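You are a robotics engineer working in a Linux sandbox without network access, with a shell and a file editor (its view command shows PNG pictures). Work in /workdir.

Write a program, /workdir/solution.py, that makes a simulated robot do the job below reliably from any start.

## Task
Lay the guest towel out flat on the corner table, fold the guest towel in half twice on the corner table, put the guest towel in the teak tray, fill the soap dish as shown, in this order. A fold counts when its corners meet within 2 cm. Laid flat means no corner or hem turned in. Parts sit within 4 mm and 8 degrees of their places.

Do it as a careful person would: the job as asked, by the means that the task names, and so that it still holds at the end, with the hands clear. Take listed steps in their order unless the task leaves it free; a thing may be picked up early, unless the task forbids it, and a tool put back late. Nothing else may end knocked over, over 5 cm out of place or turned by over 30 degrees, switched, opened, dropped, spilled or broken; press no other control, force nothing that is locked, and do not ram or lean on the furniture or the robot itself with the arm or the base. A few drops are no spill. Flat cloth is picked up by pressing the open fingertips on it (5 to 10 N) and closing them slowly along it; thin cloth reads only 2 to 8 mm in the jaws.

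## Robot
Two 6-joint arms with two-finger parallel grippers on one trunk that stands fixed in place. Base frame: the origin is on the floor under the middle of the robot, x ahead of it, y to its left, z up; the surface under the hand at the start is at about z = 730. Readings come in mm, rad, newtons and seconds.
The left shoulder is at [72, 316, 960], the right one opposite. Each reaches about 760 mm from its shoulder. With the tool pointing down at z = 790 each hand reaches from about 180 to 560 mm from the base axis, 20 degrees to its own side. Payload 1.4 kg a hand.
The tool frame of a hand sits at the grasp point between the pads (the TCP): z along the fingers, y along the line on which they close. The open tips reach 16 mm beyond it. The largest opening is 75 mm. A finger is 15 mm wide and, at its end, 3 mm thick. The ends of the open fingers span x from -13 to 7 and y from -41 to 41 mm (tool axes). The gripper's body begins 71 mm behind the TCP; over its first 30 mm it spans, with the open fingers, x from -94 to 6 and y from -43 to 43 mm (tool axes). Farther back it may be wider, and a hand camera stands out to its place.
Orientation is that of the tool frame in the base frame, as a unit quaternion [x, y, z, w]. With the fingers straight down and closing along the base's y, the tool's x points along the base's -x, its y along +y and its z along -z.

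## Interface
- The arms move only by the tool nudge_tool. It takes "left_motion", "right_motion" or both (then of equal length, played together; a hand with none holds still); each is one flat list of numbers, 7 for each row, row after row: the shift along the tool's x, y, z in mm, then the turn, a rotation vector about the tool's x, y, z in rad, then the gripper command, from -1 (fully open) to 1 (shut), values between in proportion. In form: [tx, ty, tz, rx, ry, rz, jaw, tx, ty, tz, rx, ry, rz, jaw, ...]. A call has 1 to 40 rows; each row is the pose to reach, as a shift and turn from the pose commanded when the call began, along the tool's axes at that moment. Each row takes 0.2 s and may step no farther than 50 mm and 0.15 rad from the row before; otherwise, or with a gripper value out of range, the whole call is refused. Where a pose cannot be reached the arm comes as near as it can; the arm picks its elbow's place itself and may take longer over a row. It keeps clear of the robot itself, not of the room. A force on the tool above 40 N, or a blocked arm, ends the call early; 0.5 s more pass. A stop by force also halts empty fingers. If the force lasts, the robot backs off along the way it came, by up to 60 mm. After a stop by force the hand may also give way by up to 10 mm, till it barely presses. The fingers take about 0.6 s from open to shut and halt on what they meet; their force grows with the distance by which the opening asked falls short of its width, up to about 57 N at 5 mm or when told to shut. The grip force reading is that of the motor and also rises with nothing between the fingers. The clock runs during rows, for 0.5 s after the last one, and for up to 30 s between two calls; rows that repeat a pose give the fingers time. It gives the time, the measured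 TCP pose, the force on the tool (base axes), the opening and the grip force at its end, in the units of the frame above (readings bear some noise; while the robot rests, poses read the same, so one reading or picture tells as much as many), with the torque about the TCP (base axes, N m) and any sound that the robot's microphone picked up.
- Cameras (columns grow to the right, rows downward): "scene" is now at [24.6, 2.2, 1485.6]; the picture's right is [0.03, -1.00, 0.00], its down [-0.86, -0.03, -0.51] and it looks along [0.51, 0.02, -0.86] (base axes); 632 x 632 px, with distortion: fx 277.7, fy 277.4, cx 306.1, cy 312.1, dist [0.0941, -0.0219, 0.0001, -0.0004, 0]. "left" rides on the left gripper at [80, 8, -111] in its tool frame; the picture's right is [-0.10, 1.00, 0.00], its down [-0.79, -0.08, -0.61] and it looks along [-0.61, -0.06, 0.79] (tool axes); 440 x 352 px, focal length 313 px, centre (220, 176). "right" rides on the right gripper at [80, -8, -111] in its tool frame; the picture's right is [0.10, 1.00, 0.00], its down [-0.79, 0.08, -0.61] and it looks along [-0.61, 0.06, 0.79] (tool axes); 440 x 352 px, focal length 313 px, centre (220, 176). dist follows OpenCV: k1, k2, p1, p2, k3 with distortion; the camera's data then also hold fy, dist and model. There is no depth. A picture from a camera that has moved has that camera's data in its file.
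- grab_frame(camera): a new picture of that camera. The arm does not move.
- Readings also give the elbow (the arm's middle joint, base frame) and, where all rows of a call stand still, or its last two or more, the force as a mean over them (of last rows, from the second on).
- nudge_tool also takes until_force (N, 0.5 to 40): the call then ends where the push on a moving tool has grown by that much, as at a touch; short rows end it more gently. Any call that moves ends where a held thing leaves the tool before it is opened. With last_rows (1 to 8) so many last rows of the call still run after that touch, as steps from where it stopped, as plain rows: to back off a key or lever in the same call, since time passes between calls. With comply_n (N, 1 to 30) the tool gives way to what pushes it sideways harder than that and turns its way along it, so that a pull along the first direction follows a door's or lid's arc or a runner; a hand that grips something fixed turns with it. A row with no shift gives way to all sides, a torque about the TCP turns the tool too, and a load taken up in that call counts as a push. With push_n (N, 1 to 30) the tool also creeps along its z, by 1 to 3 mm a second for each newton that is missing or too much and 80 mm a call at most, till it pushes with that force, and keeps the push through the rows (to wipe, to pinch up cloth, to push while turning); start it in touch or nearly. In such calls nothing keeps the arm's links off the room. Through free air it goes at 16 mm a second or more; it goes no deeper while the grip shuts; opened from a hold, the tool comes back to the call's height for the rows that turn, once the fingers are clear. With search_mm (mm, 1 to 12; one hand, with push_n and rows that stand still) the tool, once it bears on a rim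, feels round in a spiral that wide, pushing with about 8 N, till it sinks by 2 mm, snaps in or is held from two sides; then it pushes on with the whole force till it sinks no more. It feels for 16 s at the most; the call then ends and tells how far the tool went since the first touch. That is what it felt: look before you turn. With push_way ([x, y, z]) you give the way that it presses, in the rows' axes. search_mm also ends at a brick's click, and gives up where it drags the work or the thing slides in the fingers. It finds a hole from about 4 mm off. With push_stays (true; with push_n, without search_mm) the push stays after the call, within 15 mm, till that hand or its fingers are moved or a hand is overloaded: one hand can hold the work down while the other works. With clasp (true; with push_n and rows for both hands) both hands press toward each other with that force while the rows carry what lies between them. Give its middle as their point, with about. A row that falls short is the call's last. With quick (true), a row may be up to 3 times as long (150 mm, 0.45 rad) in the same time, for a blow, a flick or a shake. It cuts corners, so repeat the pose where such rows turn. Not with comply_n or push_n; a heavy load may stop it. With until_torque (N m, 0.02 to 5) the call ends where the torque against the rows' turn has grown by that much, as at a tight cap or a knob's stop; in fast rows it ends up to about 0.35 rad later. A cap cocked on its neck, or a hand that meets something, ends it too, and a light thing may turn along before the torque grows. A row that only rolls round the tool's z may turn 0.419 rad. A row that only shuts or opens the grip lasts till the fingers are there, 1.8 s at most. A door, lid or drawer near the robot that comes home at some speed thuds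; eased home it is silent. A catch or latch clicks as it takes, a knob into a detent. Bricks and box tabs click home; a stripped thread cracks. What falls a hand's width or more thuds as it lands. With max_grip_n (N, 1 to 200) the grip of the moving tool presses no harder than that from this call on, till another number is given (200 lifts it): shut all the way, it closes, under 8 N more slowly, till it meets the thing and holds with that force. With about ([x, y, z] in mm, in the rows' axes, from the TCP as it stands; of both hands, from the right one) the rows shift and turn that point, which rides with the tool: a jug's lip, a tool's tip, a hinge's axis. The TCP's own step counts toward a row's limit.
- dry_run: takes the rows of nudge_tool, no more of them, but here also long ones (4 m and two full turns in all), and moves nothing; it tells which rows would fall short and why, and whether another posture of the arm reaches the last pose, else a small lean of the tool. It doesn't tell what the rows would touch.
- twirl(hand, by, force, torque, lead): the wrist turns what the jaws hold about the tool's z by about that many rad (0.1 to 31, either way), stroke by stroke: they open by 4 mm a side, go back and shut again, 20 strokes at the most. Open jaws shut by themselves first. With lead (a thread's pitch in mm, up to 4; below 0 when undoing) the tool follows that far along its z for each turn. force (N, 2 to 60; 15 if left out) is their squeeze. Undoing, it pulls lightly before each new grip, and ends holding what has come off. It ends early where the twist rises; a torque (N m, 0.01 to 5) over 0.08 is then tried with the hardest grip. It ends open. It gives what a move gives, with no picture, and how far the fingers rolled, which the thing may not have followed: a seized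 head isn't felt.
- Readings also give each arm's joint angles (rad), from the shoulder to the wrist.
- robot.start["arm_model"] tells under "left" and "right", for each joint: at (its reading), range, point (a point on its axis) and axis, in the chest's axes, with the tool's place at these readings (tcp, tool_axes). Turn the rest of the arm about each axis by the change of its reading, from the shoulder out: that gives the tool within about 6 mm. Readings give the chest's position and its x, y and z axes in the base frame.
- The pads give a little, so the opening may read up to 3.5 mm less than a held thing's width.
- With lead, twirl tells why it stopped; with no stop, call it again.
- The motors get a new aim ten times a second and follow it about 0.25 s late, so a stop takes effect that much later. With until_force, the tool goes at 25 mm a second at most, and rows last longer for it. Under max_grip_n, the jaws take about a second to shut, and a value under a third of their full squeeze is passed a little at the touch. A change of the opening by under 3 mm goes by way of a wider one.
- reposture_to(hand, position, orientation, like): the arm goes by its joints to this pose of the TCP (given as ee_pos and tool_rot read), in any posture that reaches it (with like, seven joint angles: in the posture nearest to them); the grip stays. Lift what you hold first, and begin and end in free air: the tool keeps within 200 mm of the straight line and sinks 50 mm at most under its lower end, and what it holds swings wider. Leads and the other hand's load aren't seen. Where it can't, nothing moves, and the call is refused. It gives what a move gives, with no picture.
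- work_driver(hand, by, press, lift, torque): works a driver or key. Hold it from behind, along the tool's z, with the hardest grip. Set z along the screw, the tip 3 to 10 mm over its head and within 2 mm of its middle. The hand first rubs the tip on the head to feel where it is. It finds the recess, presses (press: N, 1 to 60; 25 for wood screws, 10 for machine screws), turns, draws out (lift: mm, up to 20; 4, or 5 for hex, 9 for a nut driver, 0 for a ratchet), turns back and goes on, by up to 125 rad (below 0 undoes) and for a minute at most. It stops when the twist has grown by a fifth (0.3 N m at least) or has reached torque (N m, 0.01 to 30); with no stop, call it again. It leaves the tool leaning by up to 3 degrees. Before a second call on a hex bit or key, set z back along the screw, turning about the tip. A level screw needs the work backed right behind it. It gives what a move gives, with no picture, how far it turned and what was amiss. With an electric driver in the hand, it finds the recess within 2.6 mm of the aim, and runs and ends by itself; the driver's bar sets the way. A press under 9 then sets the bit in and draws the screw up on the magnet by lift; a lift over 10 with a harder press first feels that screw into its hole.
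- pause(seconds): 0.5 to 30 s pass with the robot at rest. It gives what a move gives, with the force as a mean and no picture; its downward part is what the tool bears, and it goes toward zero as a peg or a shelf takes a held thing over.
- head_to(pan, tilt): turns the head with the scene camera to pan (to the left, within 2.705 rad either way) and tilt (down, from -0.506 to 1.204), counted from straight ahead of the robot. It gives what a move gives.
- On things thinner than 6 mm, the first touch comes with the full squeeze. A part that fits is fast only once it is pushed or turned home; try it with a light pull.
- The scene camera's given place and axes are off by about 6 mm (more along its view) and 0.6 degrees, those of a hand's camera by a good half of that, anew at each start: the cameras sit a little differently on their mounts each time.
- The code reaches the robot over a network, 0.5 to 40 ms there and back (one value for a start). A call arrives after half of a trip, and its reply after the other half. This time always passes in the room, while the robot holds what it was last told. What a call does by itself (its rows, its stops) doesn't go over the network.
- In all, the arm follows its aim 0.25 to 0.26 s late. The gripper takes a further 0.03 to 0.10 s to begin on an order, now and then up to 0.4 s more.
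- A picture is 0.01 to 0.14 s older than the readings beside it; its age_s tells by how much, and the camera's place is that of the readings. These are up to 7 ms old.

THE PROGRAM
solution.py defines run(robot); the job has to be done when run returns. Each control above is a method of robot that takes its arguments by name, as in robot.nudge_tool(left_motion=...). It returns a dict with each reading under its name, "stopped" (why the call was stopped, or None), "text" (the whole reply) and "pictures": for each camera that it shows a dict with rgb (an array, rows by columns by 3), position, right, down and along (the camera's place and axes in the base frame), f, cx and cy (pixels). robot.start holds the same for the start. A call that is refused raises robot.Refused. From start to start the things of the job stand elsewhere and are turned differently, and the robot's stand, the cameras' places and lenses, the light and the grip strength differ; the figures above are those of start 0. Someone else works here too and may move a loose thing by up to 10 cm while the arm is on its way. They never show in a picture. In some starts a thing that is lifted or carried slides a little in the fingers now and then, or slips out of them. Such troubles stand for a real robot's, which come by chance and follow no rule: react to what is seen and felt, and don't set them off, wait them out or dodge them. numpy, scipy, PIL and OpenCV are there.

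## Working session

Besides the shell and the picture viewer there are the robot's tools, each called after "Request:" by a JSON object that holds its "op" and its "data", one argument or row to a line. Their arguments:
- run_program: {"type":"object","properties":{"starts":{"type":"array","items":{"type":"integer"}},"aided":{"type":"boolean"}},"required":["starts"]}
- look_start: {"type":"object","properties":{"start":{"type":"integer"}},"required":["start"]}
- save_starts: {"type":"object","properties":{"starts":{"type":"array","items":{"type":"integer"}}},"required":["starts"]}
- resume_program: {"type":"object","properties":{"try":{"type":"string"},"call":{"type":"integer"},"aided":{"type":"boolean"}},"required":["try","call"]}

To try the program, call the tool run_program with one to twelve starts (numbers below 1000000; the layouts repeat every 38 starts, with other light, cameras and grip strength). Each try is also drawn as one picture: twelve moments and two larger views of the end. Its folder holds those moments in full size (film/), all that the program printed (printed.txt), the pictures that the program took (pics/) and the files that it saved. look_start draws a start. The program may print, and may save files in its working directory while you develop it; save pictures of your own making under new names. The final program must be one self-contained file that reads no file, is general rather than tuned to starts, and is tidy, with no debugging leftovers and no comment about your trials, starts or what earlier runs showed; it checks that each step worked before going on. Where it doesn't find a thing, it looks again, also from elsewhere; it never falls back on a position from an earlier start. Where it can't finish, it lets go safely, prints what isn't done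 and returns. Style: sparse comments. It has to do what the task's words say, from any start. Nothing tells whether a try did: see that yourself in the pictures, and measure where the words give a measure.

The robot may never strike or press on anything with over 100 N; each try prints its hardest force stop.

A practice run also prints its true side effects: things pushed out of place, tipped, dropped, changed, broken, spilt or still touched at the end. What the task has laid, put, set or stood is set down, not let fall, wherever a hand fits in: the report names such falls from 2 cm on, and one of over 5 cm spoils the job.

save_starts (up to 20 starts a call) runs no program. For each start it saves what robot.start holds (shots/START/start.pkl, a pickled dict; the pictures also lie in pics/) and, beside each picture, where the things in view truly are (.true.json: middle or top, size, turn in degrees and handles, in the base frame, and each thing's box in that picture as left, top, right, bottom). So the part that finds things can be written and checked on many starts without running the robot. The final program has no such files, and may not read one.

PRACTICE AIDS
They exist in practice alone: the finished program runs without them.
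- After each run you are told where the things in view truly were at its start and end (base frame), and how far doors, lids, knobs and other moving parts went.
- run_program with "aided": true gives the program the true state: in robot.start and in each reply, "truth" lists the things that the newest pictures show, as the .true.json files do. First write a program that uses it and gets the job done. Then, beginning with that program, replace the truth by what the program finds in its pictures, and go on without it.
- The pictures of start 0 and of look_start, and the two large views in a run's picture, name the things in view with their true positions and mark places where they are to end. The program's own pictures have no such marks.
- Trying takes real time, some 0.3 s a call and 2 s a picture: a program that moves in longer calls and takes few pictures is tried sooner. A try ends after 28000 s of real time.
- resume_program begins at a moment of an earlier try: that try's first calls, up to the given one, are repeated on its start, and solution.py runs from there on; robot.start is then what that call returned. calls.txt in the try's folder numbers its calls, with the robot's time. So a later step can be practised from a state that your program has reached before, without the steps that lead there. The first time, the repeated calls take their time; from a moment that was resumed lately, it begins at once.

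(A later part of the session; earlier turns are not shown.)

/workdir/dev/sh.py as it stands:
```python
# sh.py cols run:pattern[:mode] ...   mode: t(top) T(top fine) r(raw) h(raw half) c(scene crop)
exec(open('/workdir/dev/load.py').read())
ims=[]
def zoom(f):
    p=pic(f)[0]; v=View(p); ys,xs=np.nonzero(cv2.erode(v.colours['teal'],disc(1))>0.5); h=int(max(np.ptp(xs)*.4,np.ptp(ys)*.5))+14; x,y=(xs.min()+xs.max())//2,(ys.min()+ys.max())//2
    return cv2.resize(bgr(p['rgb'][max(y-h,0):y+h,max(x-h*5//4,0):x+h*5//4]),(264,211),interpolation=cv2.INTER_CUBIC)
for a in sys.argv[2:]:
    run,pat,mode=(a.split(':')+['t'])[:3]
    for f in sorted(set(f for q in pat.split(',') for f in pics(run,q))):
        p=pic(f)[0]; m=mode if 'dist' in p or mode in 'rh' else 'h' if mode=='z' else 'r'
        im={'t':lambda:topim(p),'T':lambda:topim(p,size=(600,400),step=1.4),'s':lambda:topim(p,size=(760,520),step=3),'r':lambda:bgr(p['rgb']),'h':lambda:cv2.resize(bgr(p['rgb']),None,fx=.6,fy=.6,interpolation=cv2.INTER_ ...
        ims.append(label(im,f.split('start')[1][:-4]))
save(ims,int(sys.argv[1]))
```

```bash
cd /workdir; cat src/g_towel.py
```

```text
# ---------------------------------------------------------------- handling the towel

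SIGNS = {"left": 1, "right": -1}
OTHER = {"left": "right", "right": "left"}
PINCH_OPENING, CLOSED = 52.0, 4.0
TOUCH_Z = CLOTH_Z + TIP
PRESS = 17.0
PRESS_Z = TOUCH_Z - PRESS
NEAR = -TOWEL_WIDTH / 2
DIAGONAL = 578.0
PINCH_REACH = 590.0


def pinch_point(corner, heading, margin=6, opening=PINCH_OPENING):
    """Where to set the hand so that both fingertips stand just inside a corner."""
    inward = way(corner.out + np.pi + np.array([1, -1]) * (np.pi - corner.spread) / 2)
    depths = margin + opening / 2 * np.abs(inward @ across(way(heading))) + 8 * np.abs(inward @ way(heading))
    return corner.tip + np.linalg.solve(inward, depths)


def tips_at(xy, stance, above=0):
    """The pose with the fingertips that far above a place on the cloth."""
    return np.append(at_height(xy, CLOTH_Z + above) - TIP * frame(stance)[:, 2], stance[3:6])


def tips_of(pose):
    return pose[:3] + TIP * frame(pose)[:, 2]


class Towel:
    """Lays the towel out on the site, a Rect whose first axis points away from the robot."""

    def __init__(self, bench, site):
        self.bench, self.arms, self.site = bench, bench.arms, site
        self.turns, self.skews, self.insets = (dict.fromkeys(SIDES, 0.0) for _ in range(3))
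        self.view = self.border = self.starter = None

    def look(self):
        self.view = self.bench.look()
        self.border = towel_outline(self.view, self.bench.table)

    def corners(self):
        self.look()
        corners = find_corners(self.view, self.border)
        if not corners:
            raise Trouble("the towel shows no corner")
        return corners

    def corner_stance(self, side, corner, twist=0.0):
        turns = np.arange(-12, 12) * np.pi / 12
        costs = 0.5 * np.abs(wrap(turns - twist, np.pi)) + 0.1 * np.abs(turns)
        return self.arms.stance(side, at_height(corner.tip - 30 * way(corner.out), PRESS_Z), corner.out + turns, costs)

    def outline(self):
        """Looks at the towel, and gives the Rect round it and the widest gap between the two."""
        self.arms.park()
        self.look()
        box = bounding_rect(self.border, self.site.yaw)
        dent = norm(box.outline(20)[:, None] - self.border).min(1).max()
        note('outline', box.centre, np.degrees(box.yaw), box.size, 'dent', dent)  #D
        return box, dent

    def corner_of(self, box, row, side):
        out = box.yaw + np.arctan2(SIGNS[side], row)
        return fit_corner(self.view, Corner(self.border[np.argmax(self.border @ way(out))], out), 15)

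    def press(self, poses, tolerance=4):
        """Sets the fingertips down on the cloth, and gives the points that they met."""
        arms = self.arms
        hover = {side: shifted(pose, z=16) for side, pose in poses.items()}
        arms.move({side: shifted(pose, arms.aim[side][:2] - arms.pose(side)[:2]) for side, pose in hover.items()}, speed=15, rest=1)
        arms.settle(hover, tolerance, 2)
        spots = {side: tips_of(arms.pose(side))[:2] for side in poses}
        arms.move({side: shifted(arms.deeper(side, 9 * arms.give(side)), z=pose[2] - arms.aim[side][2])
                   for side, pose in poses.items()}, speed=15, rest=1)
        for _ in range(3):
            lacks = {side: 9 - arms.reading[side + "_ft_force"][2] for side in poses}
            deeper = {side: arms.deeper(side, min(lack * arms.give(side), 12)) for side, lack in lacks.items() if lack > 2}
            if deeper:
                arms.move(deeper, speed=6)
        return {side: at_height(spot, tips_of(arms.pose(side))[2]) for side, spot in spots.items()}

    def gather(self, sides, least=1):
        """Closes the pressed fingertips along the cloth and lifts the pleats; lets all go again unless all hold."""
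        arms = self.arms
        down = {side: np.append(arms.deeper(side, -3 * arms.give(side)), arms.aim[side][6]) for side in sides}
        arms.move({side: np.append(down[side][:6], SHUT) for side in sides}, speed=12, rest=1)
        arms.move({side: shifted(arms.aim[side], z=arms.pose(side)[2] + 28 - arms.aim[side][2]) for side in sides}, speed=20)
        if min(map(arms.gap, sides)) <= least:
            note('EMPTY'); print('empty')  #D
            arms.move({side: [pose[:6], pose, shifted(pose, z=60)] for side, pose in down.items()}, speed=12)

    def pinch(self, side, corner):
        """Pinches a corner, aiming by the hand camera, and at another angle if the fingers stay empty."""
        outward = self.site.yaw + SIGNS[side] * np.pi / 2
        for twist in (0, np.pi / 4, -np.pi / 4):
            stance, cost = self.corner_stance(side, corner, twist)
            if np.isinf(cost):
                raise Trouble("the corner is out of reach")
            self.arms.travel({side: np.append(tips_at(pinch_point(corner, stance[3]), stance, 28), PINCH_OPENING)})
            seen = sure_corner(self.bench.look(side), corner, 30)
            note('pinch', side, corner.tip, 'seen', seen.tip - corner.tip, 'fit %.2f' % seen.fit, np.degrees([seen.out, seen.spread, *stance[3:]]))  #D
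            self.turns[side] = outward + wrap(seen.out - outward) - stance[3]
            self.skews[side] = (seen.tip - corner.tip) @ self.site.axes[0]
            spot = pinch_point(seen, stance[3])
            self.insets[side] = norm(spot - seen.tip)
            self.press({side: tips_at(spot, stance)})
            self.gather([side])
            if self.holds(side):
                return
        raise Trouble("the fingers do not get hold of the towel")

    def holds(self, side):
        return self.arms.aim[side][6] == SHUT and self.arms.gap(side) > 1

    def check_hold(self, sides):
        if not all(map(self.holds, sides)):
            raise Trouble("the towel is not in the fingers")

    def holding(self, side, local, height, out):
        """The pose over a place on the site in which the held corner points out (counted towards its own side)."""
        xy = self.site.world(np.add(local, (self.skews[side], 0)))
        ahead = bearing(side, xy)
        heading = self.site.yaw + SIGNS[side] * out - self.turns[side]
        return make_pose(xy, TOUCH_Z + height, np.clip(heading, ahead - 1.8, ahead + 1.8))

    def carry(self, stops, span, out, **options):
        """Moves both hands abreast through (depth on the site, height) stops."""
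        self.arms.move({side: [self.holding(side, (depth, SIGNS[side] * span / 2), height, out) for depth, height in stops]
                        for side in SIDES}, **{"speed": 25, **options})
        self.check_hold(SIDES)

    def span(self):
        return norm(self.arms.pose("left")[:3] - self.arms.pose("right")[:3])

    def stretch(self, depth, height, out):
        """Lifts the hands and parts them until the cloth holds them back; gives the span that it allows."""
        lags = []
        for span in np.arange(self.span() - 40, 600, 25):
            self.carry([(depth, height)], span, out)
            note('stretch', span, self.span())  #D
            lags.append(span - self.span())
            if lags[-1] > max(11, 7.5 + np.median(lags)):
                break
        return 1.5 * self.span() - 0.5 * span

    def release(self, strokes):
        """Undoes the pinches: the fingertips spread the cloth as they open, and stroke it out."""
        arms = self.arms
        down = {side: arms.deeper(side, 7 + 3 * arms.give(side)) for side in strokes}
        arms.move({side: [down[side], np.append(shifted(down[side], stroke / 2, 2), PINCH_OPENING), shifted(down[side], stroke, 4)]
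                   for side, stroke in strokes.items()}, speed=10, rest=1)
        arms.move({side: shifted(arms.pose(side), z=30) for side in strokes}, speed=20)

    def draw_tail(self, side, short=0):
        """Lets the towel hang from one hand, then trails it so that its lowest corner lies free."""
        sign = SIGNS[side]
        # The tail has to stay within reach of the left hand.
        shift = np.clip(-self.site.centre[1] - 130, 0, 100) * (side == "right")
        top = self.site.world((-40, shift - sign * 130))
        ahead = bearing(side, top)
        start = self.arms.aim[side]
        hanging = make_pose(top, 1330, ahead, 1.5 * way(ahead))
        rising = make_pose((start[:2] + top) / 2, 1080, (start[3] + ahead) / 2, 0.6 * way(ahead))
        self.arms.move({side: [rising, hanging]}, speed=30, rest=3)
        self.check_hold([side])
        peek('hang')  #D
        self.arms.move({side: [self.holding(side, (-40, shift + sign * (aside - short)), height, np.pi / 2)
                               for aside, height in ((70, 460), (250, 360), (290, 230))]}, speed=25)
        self.check_hold([side])

    def free_hand(self, side):
        arms = self.arms
        arms.move({side: shifted(arms.aim[side], -35 * SIGNS[side] * self.site.axes[1], TOUCH_Z + 8 - arms.aim[side][2])})
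        self.release({side: np.zeros(2)})
        arms.park([side])

    def pinch_tail(self, side):
        for short in (0, 120):
            self.draw_tail(OTHER[side], short)
            tail = max(self.corners(), key=lambda c: SIGNS[side] * self.site.local(c.tip)[1] + 60 * c.quality)
            if np.isfinite(self.corner_stance(side, tail)[1]):
                break
        self.pinch(side, tail)

    def drape(self, span, row):
        """Lays the hanging towel down so that the hands end at the far (row 1) or near (row -1) edge of the site."""
        stops = [(-135, 233), (-37, 187), (51, 121), (99, 55), (120, 30)]
        self.carry([(row * depth, height) for depth, height in stops], span - 10, np.pi / 2)

    def lay_diagonal(self):
        """Works from any heap to a hold on two opposite corners, lays the towel down between them, and gives their span."""
        self.arms.park()
        options = [(self.corner_stance(side, corner), side, corner) for corner in self.corners()[:4] for side in SIDES]
        _, first, corner = min(options, key=lambda o: 0.05 * o[0][1] - o[2].quality + 0.2 * (o[1] == self.starter)
                               - 0.03 * SIGNS[o[1]] * np.sin(o[2].out - self.site.yaw))
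        self.starter = first
        self.pinch(first, corner)
        for _ in range(3):
            second = OTHER[first]
            self.pinch_tail(second)
            span = self.stretch(NEAR + 260, 280, np.pi / 2)
            peek('diag')  #D
            self.drape(span, -1)
            if span + sum(self.insets.values()) > DIAGONAL:
                return span
            # The first hand held a fold, but what hung lowest is sure to be a corner.
            print('swap')  #D
            self.free_hand(first)
            first = second
        raise Trouble("the towel does not come open")

    def take_long_edge(self, span):
        """Changes one hand over to the corner of the upper layer; the stripe tells on which side that lies."""
        side = "right" if stripe_slant(self.bench.look(), self.site) > 0 else "left"
        expected = self.site.world((90, SIGNS[side] * 130))
        if norm(expected - BASES[side]) > PINCH_REACH:
            # Laid the other way, the towel has its other layer on top and its corners near.
            self.carry([(-110, 280)], span - 10, np.pi / 2, rest=2)
            self.drape(span, 1)
            side = OTHER[side]
            expected = self.site.world((-90, SIGNS[side] * 130))
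        self.free_hand(side)
        self.pinch(side, min(self.corners(), key=lambda c: norm(c.tip - expected) - 100 * c.quality))
        note('slant', side, stripe_slant(self.view, self.site))  #D

    def run_up(self, point):
        """How far the hanging towel may come from a point towards the robot."""
        return np.clip(point[0] - PLATE_FRONT - 28, 10, 70)

    def lay(self):
        """Lays the towel down by its long edge, after sweeping its hem over the table to make it trail."""
        span = self.stretch(NEAR + 150, 320, np.pi / 4)
        back = NEAR - self.run_up(self.site.world((NEAR, 0)))
        overhangs = self.bench.table.distance(self.site.world((back, 0))) > 28
        run_up = [(back, 320), (back, 220 if overhangs else 280), (NEAR + 100, 210)]
        sweep = run_up + [(NEAR + 220, 175), (NEAR + 290, 195), (NEAR + 310, 320)]
        self.carry(2 * sweep, span - 12, np.pi / 4, speed=35)
        self.carry(run_up + [(NEAR + 185, 135), (NEAR + 240, 60), (NEAR + 275, 2)], span - 3, np.pi / 4)
        peek('laid')  #D
        self.release({side: np.array([16, SIGNS[side] * 20]) @ self.site.axes for side in SIDES})

    def smooth(self, box, row):
        """Strokes the far (row 1) or near (row -1) corners outward."""
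        arms, site, spots, pulls, stances = self.arms, self.site, {}, {}, {}
        border = site.local(self.border)
        tips = {side: border[np.argmax(border @ [row, SIGNS[side]])] for side in SIDES}
        hem = max(site.local(box.centre)[0] - box.size[0] / 2, NEAR)
        goal = hem + TOWEL_WIDTH + 10 if row > 0 else hem - 8
        for side, tip in tips.items():
            outward = np.array([[row], [SIGNS[side]]]) * site.axes
            lack = TOWEL_LENGTH / 2 - abs(box.local(site.world(tip))[1])
            spots[side] = site.world(tip) - [15, 28] @ outward
            pulls[side] = np.clip([row * (goal - tip[0]) - 3, 17 + lack], [0, 20], [80, 50]) @ outward
            stances[side], _ = arms.stance(side, at_height(spots[side] + pulls[side], PRESS_Z),
                                           angle_of(outward.sum(0)) + np.arange(-6, 6) * np.pi / 6, cant=0.6)
        arms.travel({side: np.append(tips_at(spots[side], stances[side], 32), PINCH_OPENING) for side in SIDES})
        shifts = {side: outline_shift(self.bench.look(side), self.border, spots[side]) for side in SIDES}
        note('smooth', row, pulls, shifts)  #D
        arms.grip(SIDES, CLOSED)
        self.press({side: tips_at(spots[side] + shifts[side], stances[side], 5) for side in SIDES})
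        arms.move({side: shifted(arms.aim[side], pulls[side]) for side in SIDES}, speed=10, rest=1)
        arms.move({side: shifted(arms.aim[side], z=60) for side in SIDES}, speed=15)

    def flaws(self, box):
        """For each corner how far it is from lying flat; up to one will do."""
        tips = {(row, side): self.corner_of(box, row, side).tip for row in (1, -1) for side in SIDES}
        rim = box.outline(20)
        dents, flaws = norm(rim[:, None] - self.border).min(1), {}
        for (row, side), tip in tips.items():
            width, length = norm(tip - tips[-row, side]), norm(tip - tips[row, OTHER[side]])
            dent = dents[(box.local(rim) * [row, SIGNS[side]] >= 0).all(1)].max()
            own = max(dent / 24, norm(self.border - tip).min() / 13)
            flaws[row, side] = max((TOWEL_WIDTH - width) / 16, (TOWEL_LENGTH - length) / 13, own), own
        note('flaws', np.array(list(flaws.values())).ravel())  #D
        return flaws

    def flatten(self, strokes=0):
        """Smooths the towel if it lies open on its site, and tells whether it then lies flat."""
        row = -1
        for left in reversed(range(strokes + 1)):
            box, dent = self.outline()
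            if np.abs(self.site.size - box.size).max() > 70 or dent > 100 or norm(box.centre - self.site.centre) > 100:
                break
            flaws = self.flaws(box)
            if max(flaws.values())[0] < 1:
                return True
            if left:
                row = max(flaws, key=lambda corner: flaws[corner][1] - 0.5 * (corner[0] == row))[0]
                self.smooth(box, row)
        return False

    def make_room(self):
        """Slides the tray and lifts the loose parts off the site."""
        bench = self.bench
        bench.refresh()
        bench.reserved = [self.site, self.outline()[0]]
        if self.site.gap(bench.find("tray")) < CLEARANCE:
            slide_tray(bench, tray_berth(bench, self.site))
        for name in SEATS:
            if name in bench.things and self.site.gap(bench.things[name]) < CLEARANCE:
                part = Part(bench, name)
                persist(part.set_aside, part.put_down, 3)

    def lay_flat(self):
        if not self.flatten():
            self.make_room()
            self.take_long_edge(self.lay_diagonal())
            self.lay()
            if not self.flatten(6):
                raise Trouble("the towel does not lie flat")

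    def put_down(self):
        """Lays what the hands hold of the towel on the site and lets go."""
        arms, sides = self.arms, list(filter(self.holds, SIDES))
        arms.park([side for side in SIDES if side not in sides])
        if len(sides) == 1:
            self.draw_tail(*sides)
        if sides:
            arms.move({side: [self.holding(side, (-30, SIGNS[side] * 220 / len(sides)), height, np.pi / 2) for height in (200, 20)]
                       for side in sides}, speed=25)
        arms.grip(SIDES, OPEN)
```

```bash
cd /workdir; ls runs | tail -14; for s in 38 41 58 70; do echo == $s; grep -n -E "tray seen|TROUBLE|drag|target|# end|hollow|# hem|tucked|fold1|fold2|tray" runs/094_start$s/log.txt | cut -c1-260; done
```

```text
091_start5
092_start2
093_start51
093_start54
093_start56
093_start57
093_start69
093_start73
094_start38
094_start41
094_start44
094_start46
094_start58
094_start70
== 38
32:# tray seen [ 2.5 16.3  0.7] [0.4 0.6] 0.81
43:# tray off [ -2.5 -15.    0. ]
217:# hollow 1.33 [-57.8   0.2]
218:# hem [-57.8   0.2] -0.14 {'left': array([358.1, 307.1]), 'right': array([ 338.7, -193.6])}
225:177 pic p042_s_fold1 [[373,314,738],[349,-179,746],[344,-189,733],[358,305,741]] 0.51 750.0
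232:# end [ 3.  -3.2] 0.69
243:# drag 1 252.28 0
246:# end [ 9.5 19. ] 1.86 [327.4  66.8]
249:# target [ 0. -3.] 0.64
256:201 pic p050_s_fold2 [[339,83,739],[328,84,741],[321,67,746],[327,76,736]] 0.27 764.0
264:# tray seen [-7.6 14.2  0. ] [-0.   1.8] 0.64
267:# end [ 19.8 -11.8] 0.39
283:224 pic p059_s_tray [[374,-435,764],[372,-439,769],[389,-451,782],[379,-451,763]] 0.24 790.0
287:# TROUBLE the towel does not lie in the tray
378:# TROUBLE the fingers do not get hold of the towel
== 41
32:# tray seen [ -6.6 -13.7  -2.5] [ 0.3 -0.3] 0.82
43:# tray off [-0.5 -7.   0. ]
169:# hollow 13.7 [-52.  -1.]
173:# hollow 1.6 [-40.5   1.5]
174:# hem [-40.5   1.5] -0.43 {'left': array([278.5, 317.9]), 'right': array([ 287.2, -184.8])}
181:139 pic p036_s_fold1 [[287,318,738],[288,-174,741],[289,-192,733],[278,306,733]] 0.51 752.0
188:# end [-7.5 -4. ] 0.7
200:# drag 1 254.99 0.3
203:# end [ 5.5 15. ] -0.14 [265.1  76.1]
206:# target [ 0.8 -6.5] 0.59
214:165 pic p044_s_fold2 [[263,77,738],[264,83,743],[267,85,752],[256,65,733]] 0.26 759.0
222:# tray seen [-22.7  -9.4  24.3] [-0.2  0.4] 0.68
225:# end [ -9.  -25.5] 0.51
243:190 pic p053_s_tray [[365,-434,763],[360,-436,770],[357,-426,773],[381,-451,752]] 0.25 786.0
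247:@ keep tray call 192
251:# tray seen [ -3.6 -17.   -3.6] [-0.5 -0.1] 0.81
262:# tray off [ 8.4 13.6 -0. ]
== 58
33:# tray seen [ 2.4 14.7  2.1] [ 0.1 -0.1] 0.84
43:# tray off [-1.5 -6.5  0. ]
213:# hollow 14.0 [-45.7   6. ]
217:# hollow 1.0 [-45.    6.7]
218:# hem [-45.    6.7] 0.14 {'left': array([289.7, 183.8]), 'right': array([ 308.8, -328.5])}
226:177 pic p040_s_fold1 [[298,183,745],[318,-308,746],[310,-317,733],[290,176,733]] 0.48 754.0
233:# end [ 3.2 11. ] 0.52
243:# drag 1 271.02 0.65
246:# end [ 2.  29.5] 1.86 [270.3 -89.3]
249:# target [16.5 -9. ] 0.5
257:201 pic p048_s_fold2 [[275,-7,749],[283,-3,751],[296,-22,792],[281,-9,733]] 0.24 792.0
265:# tray seen [ 3.5 15.3 -0.1] [0.3 0.1] 0.69
268:# end [ 15.8 -18.2] 0.5
283:223 pic p057_s_tray [[255,-570,786],[256,-557,790],[304,-523,795],[238,-564,771]] 0.21 802.0
287:# TROUBLE the towel does not lie in the tray
365:# TROUBLE the towel's corner is not where it was
== 70
33:# tray seen [ 1.9 13.1 -1.8] [0.2 0.3] 0.81
43:# tray off [-3.7 -6.5 -0. ]
132:# hollow 1.5 [-37.5   5.8]
133:# hem [-37.5   5.8] -1.29 {'left': array([275.3,  22.3]), 'right': array([ 293.2, -475.4])}
140:106 pic p031_s_fold1 [[289,16,739],[293,-473,741],[284,-466,733],[280,30,733]] 0.51 760.0
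147:# end [1.  6.2] 0.65
159:# drag -1 0.0 0.7
161:# end [0. 0.] 0.0 [ 291.6 -487.4]
164:# target [-7. 28.] 0.56
171:130 pic p038_s_fold2 [[290,-465,746],[290,-472,741],[282,-466,733],[281,-468,761]] 0.26 766.0
179:# tray seen [ 1.5 14.2 -0.4] [0.  0.1] 0.79
182:# end [-4.8 20. ] 0.48
200:155 pic p047_s_tray [[301,-526,756],[292,-539,743],[305,-533,739],[302,-517,762]] 0.24 788.0
204:@ keep tray call 157
208:# tray seen [ 1.1 15.2  0.4] [-0.1 -0.5] 0.87
218:# tray off [ 2.3 -7.3  0. ]
```

```bash
cd /workdir; cat src/c_motion.py; cat dev/build.sh; cat dev/tail*.py 2>/dev/null | head -120; ls dev
```

```text
# ---------------------------------------------------------------- arms

# Balls round an arm, as (link, x, y, z, radius); the links are hand, wrist and forearm.
FINGER_BALLS = [(0, -3, y, 0, 14) for y in (-28, 28)] + [(0, -12, y, -45, 25) for y in (-42, 42)]
LOOSE_BALLS = np.array(FINGER_BALLS + [
    (0, -15, -42, -88, 28), (0, -15, 42, -88, 28), (0, -72, -18, -90, 28), (0, -72, 18, -90, 28), (0, -44, 0, -125, 32),
    (0, -104, -35, -83, 12), (0, -104, 35, -83, 12), (0, -44, 0, -166, 34), (0, 82, 0, -113, 22),
    (1, 66, 0, -8, 42), (1, 0, 0, -74, 52), (2, 0, 0, -84, 42)])
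TIGHT_BALLS = np.array([
    (0, 95, 0, -128, 8), (0, 80, 0, -110, 18), (0, 14, 50, -68, 8), (0, 14, -50, -68, 8), (0, -65, -31, -135, 8), (0, -66, 32, -124, 5),
    (0, -107, 35, -81, 5), (0, -100, -35, -87, 3), (0, -5, -22, 0, 20), (0, -5, 22, 0, 20), (1, 54, 0, 0, 29),
    (1, 0, 0, 4, 31), (1, 85, -16, 17, 10), (1, 66, 0, -26, 31), (1, 81, 15, 6, 17), (1, 84, -21, -5, 11),
    (1, 3, 0, -63, 48), (2, 11, 0, -61, 35), (2, 0, 0, -100, 42), *[(2, 0, 0, z, 48) for z in (-135, -170, -205, -240)]])
UPPER_ARM, FOREARM, WRIST = 264.0, 252.24, 74.0
LEANS = np.array(sorted(product(*[np.arange(-1.2, 1.21, 0.05)] * 2), key=norm))


def frame(pose):
    pose = np.asarray(pose, float)
    return rot(at_height(-across(pose[..., 4:6]), 0.0)) @ rot_z(pose[..., 3]) @ DOWN


def bearing(side, point):
    return angle_of(np.asarray(point, float)[..., :2] - BASES[side])


def make_pose(xy, z, heading, lean=(0, 0)):
    return np.array([xy[0], xy[1], z, heading, lean[0], lean[1]], float)


def shifted(pose, xy=(0, 0), z=0):
    return pose[:6] + make_pose(xy, z, 0)


def pose_of(side, position, axes):
    lean = unit(axes[:2, 2]) * np.arccos(np.clip(-axes[2, 2], -1, 1))
    level = frame(make_pose((0, 0), 0, 0, lean)).T @ axes
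    out = bearing(side, position)
    return make_pose(position, position[2], out + wrap(-angle_of(level[:, 0]) - out), lean)


def arm_chain(side, poses, balls):
    """For each pose the slack to the joint limits (in about mm), and the centres of the balls."""
    axes = frame(poses)
    fingers = axes[:, :, 2]
    palm = poses[:, :3] - 166.3 * fingers - 44 * axes[:, :, 0]
    out = at_height(way(bearing(side, palm)), 0.0)
    aside = np.cross(UP, out)
    swing = np.arcsin(np.clip((fingers * aside).sum(1), -1, 1))[:, None]
    pitch = np.arctan2(-fingers[:, 2], (fingers * out).sum(1))[:, None]
    link = np.cos(pitch) * out - np.sin(pitch) * UP
    level = np.cos(swing) * aside - np.sin(swing) * link
    roll = np.arccos(np.clip((axes[:, :, 1] * level).sum(1), -1, 1))
    shoulder, wrist = at_height(BASES[side], 960.0) + 20 * out, palm - WRIST * link
    span = norm(wrist - shoulder)
    bend = np.arccos(np.clip((span ** 2 - UPPER_ARM ** 2 - FOREARM ** 2) / (2 * UPPER_ARM * FOREARM), -1, 1))
    tip = np.arctan2(((wrist - shoulder) * out).sum(1), (wrist - shoulder)[:, 2])
    tip -= np.arctan2(FOREARM * np.sin(bend), UPPER_ARM + FOREARM * np.cos(bend))
    flex = pitch[:, 0] - tip - bend + 1.3306
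    joints = np.min([2.74 - bend, 1.49 - np.abs(flex), 1.3 - np.abs(swing[:, 0]), 2.01 - roll, tip + 1.0], 0)
    elbow = shoulder + UPPER_ARM * (np.sin(tip)[:, None] * out + np.cos(tip)[:, None] * UP)
    links = [axes] + [np.stack([np.cross(along, aside), aside, along], 2) for along in (link, unit(wrist - elbow))]
    origins, links = np.stack([poses[:, :3], palm, wrist], 1)[:, balls[:, 0]], np.stack(links, 1)[:, balls[:, 0]]
    return np.minimum(509 - span, 100 * joints), origins + (links * balls[:, None, 1:4]).sum(-1)


def arm_gaps(left, right):
    """The gaps between the arms, given by the centres of their balls."""
    radii = np.float32(TIGHT_BALLS[:, 4])
    squares = sum((left[..., :, None, axis] - right[..., None, :, axis]) ** 2 for axis in range(3))
    return (np.sqrt(squares) - (radii[:, None] + radii)).min((-1, -2))


class Arms:
    """Moves the hands through poses in the base frame, clear of the known obstacles."""

    def __init__(self, robot):
        self.robot, self.reading = robot, robot.start
        self.obstacles = [(Rect((PLATE_FRONT - 130, 0), 0, (260, 2 * PLATE_SIDE)), 0, PLATE_Z)]
        self.swing = {"left": 0.6, "right": 0.0}
        self.tilt = {side: np.zeros(2) for side in SIDES}
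        self.aim = {side: np.append(self.pose(side), OPEN) for side in SIDES}
        self.adrift = set(SIDES)

    def pose(self, side):
        axes = Rotation.from_quat(self.reading[side + "_tool_rot"]).as_matrix()
        pose = pose_of(side, self.reading[side + "_ee_pos"], axes)
        return 2 * pose - self.as_read(side, pose)

    def as_read(self, side, poses):
        """The poses less the tilt (outward, sideways) that the hand has beyond its readings."""
        poses = np.array(poses, float)
        out = way(bearing(side, poses))
        poses[..., 4:6] -= out * self.tilt[side][0] + across(out) * self.tilt[side][1]
        return poses

    def add_tilt(self, side, tilt):
        told = self.as_read(side, self.aim[side])
        self.tilt[side] += tilt
        self.aim[side] += told - self.as_read(side, self.aim[side])

    def gap(self, side):
        return self.reading[side + "_finger_gap"]

    def give(self, side):
        """How far the hand yields upward for each newton."""
        return (norm(self.aim[side][:2] - BASES[side]) / 350) ** 2

    def deeper(self, side, depth):
        """The aim, shifted so that the yielding arm presses straight down."""
        return shifted(self.aim[side], -0.45 * depth * way(bearing(side, self.aim[side])), -depth)

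    def slack(self, side, poses):
        """How far each pose stays from joint limits and obstacles; negative if it will not do."""
        slack, centres = arm_chain(side, np.atleast_2d(self.as_read(side, poses)), LOOSE_BALLS)
        radii = LOOSE_BALLS[:, 4]
        above = (centres[..., 2] - radii)[:, len(FINGER_BALLS):].min(1) - TABLE_Z
        slack = np.minimum(slack, above - 12)
        for rect, low, high in self.obstacles:
            local = at_height(rect.local(centres[..., :2]), centres[..., 2] - (low + high) / 2)
            gaps = box_distance(local, np.append(rect.size, high - low) / 2) - radii
            slack = np.minimum(slack, gaps.min(1) - 8)
        return slack

    def balls(self, side, poses):
        return np.float32(arm_chain(side, np.atleast_2d(self.as_read(side, poses)), TIGHT_BALLS)[1])

    def eased(self, side, pose):
        """The pose with as little extra lean as makes it possible."""
        for leans in (LEANS[:1], LEANS[:150], LEANS):
            trials = np.tile(pose, (len(leans), 1))
            trials[:, 4:6] += leans
            slack = np.minimum(self.slack(side, trials), 0)
            if slack.max() == 0:
                break
        return trials[slack.argmax()]

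    def stance(self, side, point, headings, costs=0, cant=0.1, lean=(0, 0)):
        """The best pose at a point for one of the headings, within cant of that lean sideways, and its cost."""
        headings = np.atleast_1d(headings)
        out = bearing(side, point)
        index, ahead, aside = product(range(len(headings)), np.arange(-0.6, 0.66, 0.04), np.linspace(-cant, cant, 9)).T
        index = index.astype(int)
        heading = out + wrap(headings[index] - out)
        lean = lean + way(heading) * ahead[:, None] + across(way(heading)) * aside[:, None]
        poses = np.column_stack([np.tile(point, (len(index), 1)), heading, lean])
        cost = np.broadcast_to(costs, headings.shape)[index] + np.abs(ahead) + 0.4 * np.abs(aside) / max(cant, 0.1)
        cost += 0.03 * np.abs(heading - out) + np.where(self.slack(side, poses) < 3, np.inf, 0)
        return poses[cost.argmin()], cost.min()

    def move(self, ways, speed=40, rest=0, **options):
        """Takes each hand through its poses, in step; a seventh number in a pose is the jaws' opening."""
        paths = {side: [self.aim[side]] for side in ways}
        for goals in zip(*[np.atleast_2d(poses) if isinstance(poses, np.ndarray) else poses for poses in ways.values()]):
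            legs = [(paths[side][-1], self.eased(side, np.append(goal, paths[side][-1][6])[:7]))
                    for side, goal in zip(ways, goals)]
            count = max(self._rows_for(start, end, speed) for start, end in legs)
            for side, (start, end) in zip(ways, legs):
                paths[side] += [self.eased(side, pose) for pose in np.linspace(start, end, count + 1)[1:]]
        gaps = arm_gaps(*[self.balls(side, paths.get(side, self.aim[side])) for side in SIDES])
        if gaps.min() < 30: note('gap', gaps.min())  #D
        paths = np.stack([paths[side] for side in ways], 1)
        rows = []
        for start, end, gap in zip(paths, paths[1:], np.minimum(gaps[:-1], gaps[1:])):
            # Each arm lags its aim, so hands that are close together have to go slowly.
            stride = np.clip(0.4 * (gap - 8), 4, 49)
            count = max(self._rows_for(*leg, stride, 0.148) for leg in zip(start, end))
            rows += list(np.linspace(start, end, count + 1)[1:])
        rows += rows[-1:] * rest
        return all(self._send(list(ways), np.array(rows[k:k + 40]), options) for k in range(0, len(rows), 40))

    @staticmethod
    def _rows_for(start, end, speed, turn=0.12):
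        step = end - start
        return int(np.ceil(max(norm(step[:3]) / speed, abs(step[6]) / speed, 1,
                               8 * norm(rot_vector(frame(start + step / 8) @ frame(start).T)) / turn,
                               8 * norm(rot_vector(frame(end - step / 8) @ frame(end).T)) / turn)))

    def _send(self, sides, rows, options):
        motions = {}
        for side, path in zip(sides, rows.transpose(1, 0, 2)):
            axes, path = frame(self.as_read(side, self.aim[side])), self.as_read(side, path)
            steps = [(path[:, :3] - self.aim[side][:3]) @ axes, rot_vector(axes.T @ frame(path)),
                     np.clip(1 - 2 * path[:, 6:] / OPEN, -1, 1)]
            motions[side + "_motion"] = np.hstack(steps).ravel().tolist()
        self.reading = self.robot.nudge_tool(**motions, **options)
        done = not self.reading["stopped"] and "short" not in self.reading["text"]
        for side, goal in zip(sides, rows[-1]):
            self.aim[side] = goal if done else np.append(self.pose(side), goal[6])
        if not done:
            self.adrift.update(sides)
        # Cloth that settles in the jaws ends a call just as a lost thing does.
        slip = re.search(r"row (\d+).*left the tool", self.reading["stopped"] or "")
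        if slip:
            return self.move(dict(zip(sides, rows[int(slip[1]) - 1:].transpose(1, 0, 2))), 45, **options)
        return done

    def grip(self, sides, opening, speed=25, **options):
        return self.move({side: np.append(self.aim[side][:6], opening) for side in sides}, speed, **options)

    def travel(self, goals, speed=45, safe=TABLE_Z + 100):
        """Lifts the hands, swings them round their bases and lowers them to their goals."""
        ways = {}
        for side, goal in goals.items():
            ends = np.array([self.aim[side], np.append(goal, self.aim[side][6])[:7]])
            ends[:, 2] = np.maximum(ends[:, 2], safe)
            poses = np.linspace(*ends, 4)
            radii, angles = np.linspace(*norm(ends[:, :2] - BASES[side]), 4), np.linspace(*bearing(side, ends), 4)
            poses[:, :2] = BASES[side] + radii[:, None] * way(angles)
            ways[side] = list(poses) + [goal]
        return self.move(ways, speed)

    def settle(self, goals, tolerance=1.0, rounds=3):
        """Corrects the aim until the hands are read at their goals."""
        for _ in range(rounds):
            misses = {side: goal[:6] - self.pose(side) for side, goal in goals.items()}
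            if max(max(norm(miss[:3]), 60 * norm(miss[3:])) for miss in misses.values()) < tolerance:
                break
            limit = np.repeat([15, 0.08], 3)
            self.move({side: self.aim[side][:6] + np.clip(miss, -limit, limit) for side, miss in misses.items()})

    def park(self, sides=SIDES):
        """Takes the hands out of the scene camera's view of the table."""
        goals = {}
        for side in sides:
            out = self.swing[side]
            goal = make_pose(BASES[side] + 330 * way(out), 1210, out, 1.5 * way(out))
            if norm(goal - self.aim[side][:6]) > 1:
                goals[side] = goal
        if goals:
            self.travel(goals)
        for side in self.adrift & set(goals):
            turn = Rotation.from_matrix(frame(self.as_read(side, goals[side]))).as_quat()
            with suppress(self.robot.Refused):
                self.reading = self.robot.reposture_to(hand=side, position=goals[side][:3].tolist(), orientation=turn.tolist())
                self.aim[side] = np.append(goals[side], self.aim[side][6])
                self.adrift.remove(side)


#!/bin/bash
# build.sh [experiment.py|-] [kept.pkl ...]
cd /workdir
x=$1; shift
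{ cat src/[a-z]_*.py; [ -n "$x" ] && [ "$x" != - ] && cat dev/$x; [ -n "$1" ] && python3 -c "import sys;print('KEPT=%r'%[open(p,'rb').read() for p in sys.argv[1:]])" "$@"; cat dev/tail.py; } > solution.py
python3 -m py_compile solution.py && echo built


# ================================================================ development only
import pickle as _pk, time as _tm, traceback as _tb
np.set_printoptions(precision=1, suppress=True, linewidth=200)
_G = {'truth': {}, 'n': 0, 'calls': 0, 't': 0}
def _w(*a):
    with open('log.txt', 'a') as f: print(*[round(float(x), 2) if isinstance(x, (float, np.floating)) else x for x in a], file=f)
def note(*a): _w('#', *a)
def tw():
    t = _G['truth'].get('guest towel')
    return t and np.array(t['own_corners'])
def peek(name, cams=('scene',)):
    if not _G['aided']: return
    for c in cams: _G['robot'].grab_frame(camera=c, _name=name)
def keep(name, **state):
    for v in state.values(): pass
    _w('@ keep', name, 'call', _G['calls'])
    _pk.dump((_G['calls'], _freeze(state)), open('keep_%s%d.pkl' % (name, _G['calls']), 'wb'))
def _freeze(o):
    if isinstance(o, _Proxy): return ('__robot',)
    if isinstance(o, View): return None
    if isinstance(o, dict): return {k: _freeze(v) for k, v in o.items()}
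    if isinstance(o, (list, tuple)): return type(o)(_freeze(v) for v in o)
    if hasattr(o, '__dict__') and type(o).__name__ in globals(): return ('__obj', type(o).__name__, id(o), _freeze(o.__dict__))
    return o
def _thaw(o, seen):
    if isinstance(o, tuple) and len(o) and isinstance(o[0], str) and o[0] == '__robot': return _G['robot']
    if isinstance(o, tuple) and len(o) and isinstance(o[0], str) and o[0] == '__obj':
        if o[2] not in seen:
            seen[o[2]] = object.__new__(globals()[o[1]]); seen[o[2]].__dict__.update(_thaw(o[3], seen))
        return seen[o[2]]
    if isinstance(o, dict): return {k: _thaw(v, seen) for k, v in o.items()}
    if isinstance(o, (list, tuple)): return type(o)(_thaw(v, seen) for v in o)
    return o
def restore():
    S = [(n, _thaw(s, {})) for n, s in map(_pk.loads, KEPT)]
    _G['calls'], s = min(S, key=lambda o: abs([v for v in o[1].values() if hasattr(v, 'arms')][0].arms.reading['time_s'] - _G['robot'].start['time_s'])); return s
class _Proxy:
    def __init__(s, r): s._r = r; s.start = r.start; s.Refused = r.Refused; s._see(r.start)
    def _see(s, r): _G['truth'].update({t['name']: t for t in r.get('truth') or []})
    def __getattr__(s, name):
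        def call(_name='', **kw):
            t0 = _tm.time(); r = getattr(s._r, name)(**kw); s._see(r); _G['calls'] += 1
            if name == 'grab_frame':
                _G['n'] += 1; c = kw['camera']; fn = 'p%03d_%s%s' % (_G['n'], c[0], _name and '_' + _name)
                p = dict(r['pictures'][c]); p['rgb'] = cv2.imencode('.png', p['rgb'])[1]
                _pk.dump((p, r.get('truth'), _G.get('last')), open(fn + '.pkl', 'wb'))
                t = [t for t in r.get('truth') or [] if t['name'] == 'guest towel']
                _w('%d pic' % _G['calls'], fn, *([str(np.array(t[0]['own_corners']).astype(int).tolist()).replace(' ', ''), t[0]['lies_open'], t[0]['top_z']] if t and c == 'scene' else []))
            else:
                _G['last'] = {k: v for k, v in r.items() if k not in ('pictures', 'text', 'truth')}; _G['t'] = r['time_s']
                o = ['%d t%.0f' % (_G['calls'], r['time_s']), '' if name == 'nudge_tool' else name]
                for h in SIDES:
                    if h + '_motion' in kw or kw.get('hand') == h:
                        p = pose_of(h, r[h + '_ee_pos'], Rotation.from_quat(r[h + '_tool_rot']).as_matrix())
                        o += [h[0], 'n%d' % (len(kw.get(h + '_motion', [])) // 7), p[:3], np.degrees(p[3:]).round().astype(int), 'F', np.round(r[h + '_ft_force']).astype(int), 'g', r[h + '_finger_gap']]
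                odd = [l for l in r['text'].split('\n') if not l.startswith(('time_s', 'left_', 'right_', 'chest', 'head', 'left joints allow', 'right joints allow', 'hardest', 'stops so'))]
                _w(*o, *(['!!', r['stopped'], odd] if odd or r['stopped'] else []))
            return r
        return call
_main = globals().get('experiment') or run
def run(robot):
    _G['aided'] = 'truth' in robot.start; _G['robot'] = _Proxy(robot); t0 = _tm.time()
    try: _main(_G['robot'])
    except Exception:
        _w(_tb.format_exc()); print(_tb.format_exc().split("\n")[-2][-90:])
    print('calls', _G['calls'], 'sim', _G['t'], 'real', int(_tm.time() - t0))
def pairs(t=''):
    K = tw()
    if K is not None: note('PAIRS', t, '3-0', K[3]-K[0], '2-1', K[2]-K[1], '1-0', K[1]-K[0], 'max', int(norm(K[:,None]-K).max()))
def pp(t, look=1):
    if not _G['aided']: return
    if look: peek(t)
    K=tw(); print(t,*['%d%d%s'%(i,j,str((K[i]-K[j]).astype(int).tolist()).replace(' ','')) for i,j in ((1,0),(2,3),(3,0),(2,1)) if norm(K[i]-K[j])<130])
NM={'drainer':'soap drainer','bar':'soap bar','lid':'dish lid','dish':'soap dish'}
def rel(n):
    if not _G['aided']: return ''
    a,d=_G['truth'][NM[n]],_G['truth']['soap dish']
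    return '%d,%d z%d y%d t%d'%(a['centre'][0]-d['centre'][0],a['centre'][1]-d['centre'][1],a['foot_top_z'][0]-730,wrap(a['yaw']-d['yaw'],180),a['tilt'])
base0.py
bt.sh
build.sh
col.py
dishfits.pkl
e1.py
e2.py
e3.py
e4.py
e5.py
e6.py
e7.py
ed.py
feas.py
fit0.py
fl.sh
flats.pkl
fs.py
kin0.py
lamp.py
lay.py
lg.sh
load.py
mk2.py
mont.py
old2_g_towel.py
old2_h_fold.py
old3_g_towel.py
old3_h_fold.py
old4_g_towel.py
old4_h_fold.py
old5_g_towel.py
old5_h_fold.py
old_c_motion.py
old_d_clothvision.py
old_g_towel.py
old_h_fold.py
pairs.py
sh.py
show.py
sites.pkl
slants.pkl
slim.py
t30.py
t31.py
t32.py
t33.py
t34.py
t35.py
t36.py
t37.py
t38.py
t39.py
t40.py
t41.py
t42.py
t43.py
t44.py
t45.py
t46.py
t47.py
t48.py
t49.py
t50.py
t_corner.py
t_guard.py
t_guard2.py
t_guard3.py
t_guard4.py
t_pair.py
t_pair2.py
t_pair3.py
t_pair4.py
t_part.py
t_site.py
t_survey.py
tail.py
tc.pkl
tops.py
tr.sh
vb.sh
x1.py
x10.py
x11.py
x12.py
x13.py
x14.py
x15.py
x16.py
x17.py
x18.py
x19.py
x2.py
x20.py
x21.py
x22.py
x23.py
x24.py
x25.py
x26.py
x27.py
x28.py
x29.py
x3.py
x30.py
x31.py
x4.py
x40.py
x41.py
x42.py
x5.py
x6.py
x60.py
x7.py
x8.py
x9.py
y41.py
z.py
```

```bash
cd /workdir; sed -n 256,290p runs/094_start38/log.txt | cut -c1-220; echo; sed -n 214,247p runs/094_start41/log.txt | cut -c1-220; echo; sed -n 257,288p runs/094_start58/log.txt | cut -c1-220; python3 dev/sh.py 4 094_start38:056,057,058,059 094_start41:050,051,052,053 094_start58:054,055,056,057; cat dev/t42.py
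```

```text
201 pic p050_s_fold2 [[339,83,739],[328,84,741],[321,67,746],[327,76,736]] 0.27 764.0
202 t368  r n17 [ 390.7 -300.5 1211.6] [ 0 87 -3] F [ 2 -1  4] g 49.7
203 pic p051_s [[339,83,739],[328,84,741],[321,67,746],[327,76,736]] 0.27 764.0
# outline [397.9 -40.7] 0.78 [158.9 248.1] dent 13.97
@ keep q call 203
204 pic p052_s [[339,83,739],[328,84,741],[321,67,746],[327,76,736]] 0.27 764.0
205 t373  r n22 [ 474.6 -448.3  935.7] [ 60  -5 -32] F [-3 -1  0] g 72.7
206 pic p053_r
# tray seen [-7.6 14.2  0. ] [-0.   1.8] 0.64
207 t380  r n17 [350.1  72.2 791.5] [  1  22 -21] F [ 1  0 -1] g 58.2
208 pic p054_r
# end [ 19.8 -11.8] 0.39
209 t380  r n1 [380.8  58.5 783.5] [  1  21 -21] F [-4 -6  1] g 58.2
210 t381  r n2 [380.6  59.6 769.2] [  1  22 -19] F [-5 -7  0] g 58.2
211 t382  r n1 [385.5  67.4 775.4] [  1  22 -19] F [ 4  8 -1] g 58.2
212 t383  r n1 [382.5  60.  768.8] [  1  22 -21] F [ 5  8 -2] g 58.2
213 t385  r n4 [380.3  57.7 762.6] [  1  23 -20] F [-1 -2  8] g 58.0
214 pic p055_r_press
215 t387  r n6 [382.   52.6 763.4] [  2  23 -22] F [-4 -6  6] g 11.5
216 t388  r n3 [379.4  52.6 784. ] [  2  22 -22] F [ 0 -1 -1] g 11.3
217 pic p056_r_held
218 t396  r n37 [ 647.4 -316.9 1014.9] [95 34  2] F [ 0  0 -1] g 10.8
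219 t403  r n33 [ 447.2 -386.9  778.9] [96 20 -9] F [-1  0  2] g 10.6
220 pic p057_r_down
221 t405  r n5 [ 418.9 -385.7  773.1] [ 97  18 -10] F [1 0 0] g 48.1
222 pic p058_r_open
223 t406  r n4 [ 403.8 -387.2  823. ] [ 97  18 -10] F [ 1  0 -1] g 48.1
224 pic p059_s_tray [[374,-435,764],[372,-439,769],[389,-451,782],[379,-451,763]] 0.24 790.0
225 t411  r n21 [ 391.2 -300.2 1207.6] [ 0 87 -3] F [ 0  1 -2] g 48.1
226 pic p060_s [[374,-435,764],[372,-439,769],[389,-451,782],[379,-451,763]] 0.24 789.0
# outline [ 497.8 -402.9] 12.64 [237.9 185.7] dent 44.86
# TROUBLE the towel does not lie in the tray
227 t412  l n2 [ 332.6  487.  1210. ] [34 70 49] F [-1 -2 -4] g 74.8 r n2 [ 391.2 -299.6 1209. ] [ 0 87 -3] F [0 0 0] g 75.0
228 pic p061_s [[374,-435,764],[372,-439,769],[389,-451,782],[379,-451,763]] 0.24 789.0
# outline [ 498.3 -402.7] 11.57 [237.5 186. ] dent 44.16

165 pic p044_s_fold2 [[263,77,738],[264,83,743],[267,85,752],[256,65,733]] 0.26 759.0
166 t306  r n17 [ 389.  -300.9 1210.5] [ 0 88  1] F [0 0 2] g 50.5
167 pic p045_s [[263,77,738],[264,83,743],[267,85,752],[256,65,733]] 0.26 759.0
# outline [347.  -21.8] 4.55 [159.  240.6] dent 15.05
@ keep q call 167
168 pic p046_s [[263,77,738],[264,83,743],[267,85,752],[256,65,733]] 0.26 759.0
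169 t312  r n22 [ 469.7 -447.4  936.6] [ 60  19 -36] F [-6 -1 -1] g 72.6
170 pic p047_r
# tray seen [-22.7  -9.4  24.3] [-0.2  0.4] 0.68
171 t318  r n17 [295.3  80.4 795.1] [  5   7 -16] F [-6 -9  1] g 57.8
172 pic p048_r
# end [ -9.  -25.5] 0.51
173 t319  r n1 [295.6  57.  783.2] [  5   6 -16] F [ 4  8 -1] g 57.8
174 t320  r n2 [299.3  59.7 775.1] [  5   7 -15] F [-1 -1  1] g 57.8
175 t320  r n1 [298.8  56.3 769.9] [  5   7 -16] F [-5 -8  0] g 57.8
176 t321  r n1 [299.3  57.7 770.5] [  5   7 -16] F [-1  0  0] g 57.8
177 t322  r n3 [297.9  57.7 756.5] [  5   7 -15] F [4 6 6] g 57.4
178 t323  r n1 [298.4  56.8 755.9] [  4   8 -15] F [2 6 6] g 57.4
179 t324  r n1 [298.4  56.7 755.4] [  4   6 -14] F [1 0 7] g 57.8
180 pic p049_r_press
181 t326  r n6 [296.2  47.9 761.1] [  5   5 -16] F [-1 -2  8] g 9.9
182 t327  r n3 [294.9  47.6 785.5] [  5   4 -16] F [ 0  0 -2] g 9.1
183 pic p050_r_held
184 t336  r n40 [ 628.  -354.2 1014.2] [85 38 -1] F [-2  1 -2] g 8.7
185 t343  r n33 [ 416.6 -388.7  776.7] [ 87  24 -13] F [-2  1  2] g 8.7
186 pic p051_r_down
187 t345  r n5 [ 391.8 -385.9  773.1] [ 88  22 -12] F [ 2  0 -1] g 47.9
188 pic p052_r_open
189 t346  r n4 [ 375.  -385.   822.2] [ 88  22 -12] F [ 2  0 -4] g 47.9
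190 pic p053_s_tray [[365,-434,763],[360,-436,770],[357,-426,773],[381,-451,752]] 0.25 786.0
191 t350  r n20 [ 389.9 -299.4 1206.8] [ 0 87  1] F [-1  1  0] g 47.9
192 pic p054_s [[365,-434,763],[360,-436,770],[357,-426,773],[381,-451,752]] 0.25 786.0
# outline [ 495.4 -376.1] 0.97 [227.2 158. ] dent 17.0
@ keep tray call 192

201 pic p048_s_fold2 [[275,-7,749],[283,-3,751],[296,-22,792],[281,-9,733]] 0.24 792.0
202 t348  r n14 [ 383.8 -377.2 1205.6] [-14  76 -20] F [ 1  1 -1] g 49.8
203 pic p049_s [[275,-7,749],[283,-3,751],[287,-22,795],[281,-9,733]] 0.24 795.0
# outline [ 343.2 -129.3] 1.42 [148.1 248. ] dent 19.27
@ keep q call 203
204 pic p050_s [[275,-7,749],[283,-3,751],[287,-22,795],[281,-9,733]] 0.24 795.0
205 t354  r n21 [ 349.8 -595.4  934.8] [ 57  -5 -27] F [-4  1  0] g 74.9
206 pic p051_r
# tray seen [ 3.5 15.3 -0.1] [0.3 0.1] 0.69
207 t360  r n18 [294.1 -22.1 794.2] [  2  -3 -21] F [3 3 0] g 58.5
208 pic p052_r
# end [ 15.8 -18.2] 0.5
209 t361  r n1 [320.6 -40.2 787.9] [  1  -4 -21] F [ 4  4 -1] g 58.5
210 t362  r n2 [319.8 -39.5 773.8] [  1  -4 -21] F [0 0 0] g 58.5
211 t363  r n1 [320.4 -41.1 771.7] [  2  -4 -21] F [ 5  4 -1] g 60.8
212 t364  r n3 [318.9 -41.1 763.6] [  2  -4 -21] F [5 4 8] g 57.8
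213 pic p053_r_press
214 t371  r n6 [315.8 -52.6 769.9] [  3  -5 -24] F [0 0 7] g 13.3
215 t372  r n3 [317.9 -49.4 793.9] [  2  -4 -23] F [ 4  3 -3] g 12.9
216 pic p054_r_held
217 t380  r n37 [ 527.7 -468.6 1012.9] [86 31  3] F [-2  0 -2] g 12.5
218 t388  r n33 [ 330.  -524.   777.8] [71 20  2] F [-3  2  3] g 12.5
219 pic p055_r_down
220 t390  r n5 [ 298.4 -515.7  773.1] [70 17  5] F [-4  2  1] g 45.6
221 pic p056_r_open
222 t392  r n4 [ 282.1 -516.2  822.2] [69 17  5] F [-1  1  0] g 47.5
223 pic p057_s_tray [[255,-570,786],[256,-557,790],[304,-523,795],[238,-564,771]] 0.21 802.0
224 t396  r n17 [ 380.6 -375.9 1206.3] [-13  76 -19] F [-1 -1 -1] g 47.5
225 pic p058_s [[255,-570,786],[255,-557,790],[304,-523,795],[238,-564,771]] 0.21 802.0
# outline [ 363.6 -538. ] 9.15 [242.4 183. ] dent 44.98
# TROUBLE the towel does not lie in the tray
226 t397  l n2 [ 331.   485.7 1209.6] [34 70 49] F [ 1 -1  0] g 74.9 r n2 [ 380.6 -375.8 1206.3] [-13  76 -19] F [ 0 -1 -1] g 74.5
import pickle,glob,sys,numpy as np
def get(f):
    p,t,l=pickle.load(open(f,'rb')); t=[x for x in t or [] if x['name']=='guest towel']
    return (np.array(t[0]['own_corners']),np.array(t[0]['centre']),t[0]['lies_open'],np.array(t[0]['corners'])) if t else None
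def line(n,K,ax,o):
    L=np.column_stack([(K[:,:2]-K[o[0],:2])@ax.T,K[:,2]-730])[o]; D=np.linalg.norm(L[:,None,:2]-L[:,:2],axis=2)
    return '%s al%s lat%s z%s adj %d max %d'%(n,*[str(v.round().astype(int).tolist()).replace(' ','') for v in (L[1:,0],L[1:,1],L[:,2])],max(D[i,i-1] for i in range(4)),D.max())
for run in sys.argv[1:]:
    fs=sorted(glob.glob('runs/%s/p*_s*.pkl'%run)); S=[(f,get(f)) for f in fs]; S=[s for s in S if s[1]]
    q=[i for i,(f,s) in enumerate(S) if f.endswith(('fold2.pkl','_q.pkl'))]
    if not q: continue
    K,c,_,_=S[q[-1]][1]; out=run[:3]+'/'+run.split('start')[1]
    st=[s for f,s in S[:q[-1]] if np.linalg.norm(s[0][:,None]-s[0],axis=2).max()>470 and s[0][:,2].max()<760]
    if st:
        K1=st[-1][0]; m=np.linalg.norm(K1-K.mean(0),axis=1); fx=np.argsort(m)[:2]; b=fx[K1[fx,2].argmin()]
        if abs(K1[fx[0],2]-K1[fx[1],2])<2: mv=np.argsort(m)[2:]; b=mv[K1[mv,2].argmin()]^1
        o=[b,3-b,(b+2)%4,b^1]
        u=(K1[o[0]]-K1[o[3]])[:2]; u/=np.linalg.norm(u); v=np.array([-u[1],u[0]]); v*=-np.sign(v[0]); ax=np.array([u,v])
        out+=' s%+d F1 fix%s mov%s | '%(np.sign(u[1]),(ax@(K1[o[1]]-K1[o[0]])[:2]).round().astype(int),(ax@(K1[o[2]]-K1[o[3]])[:2]*[-1,1]).round().astype(int))+line('F2',K,ax,o)
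        T=[s for f,s in S[q[-1]:] if f.endswith(('tray.pkl','_t.pkl'))]
        if T:
            sg=np.sign(u[1]); R=np.array([[0,-sg],[sg,0]]); out+=' | '+line('T',T[-1][0],ax@R.T,o)
        print(out)
```

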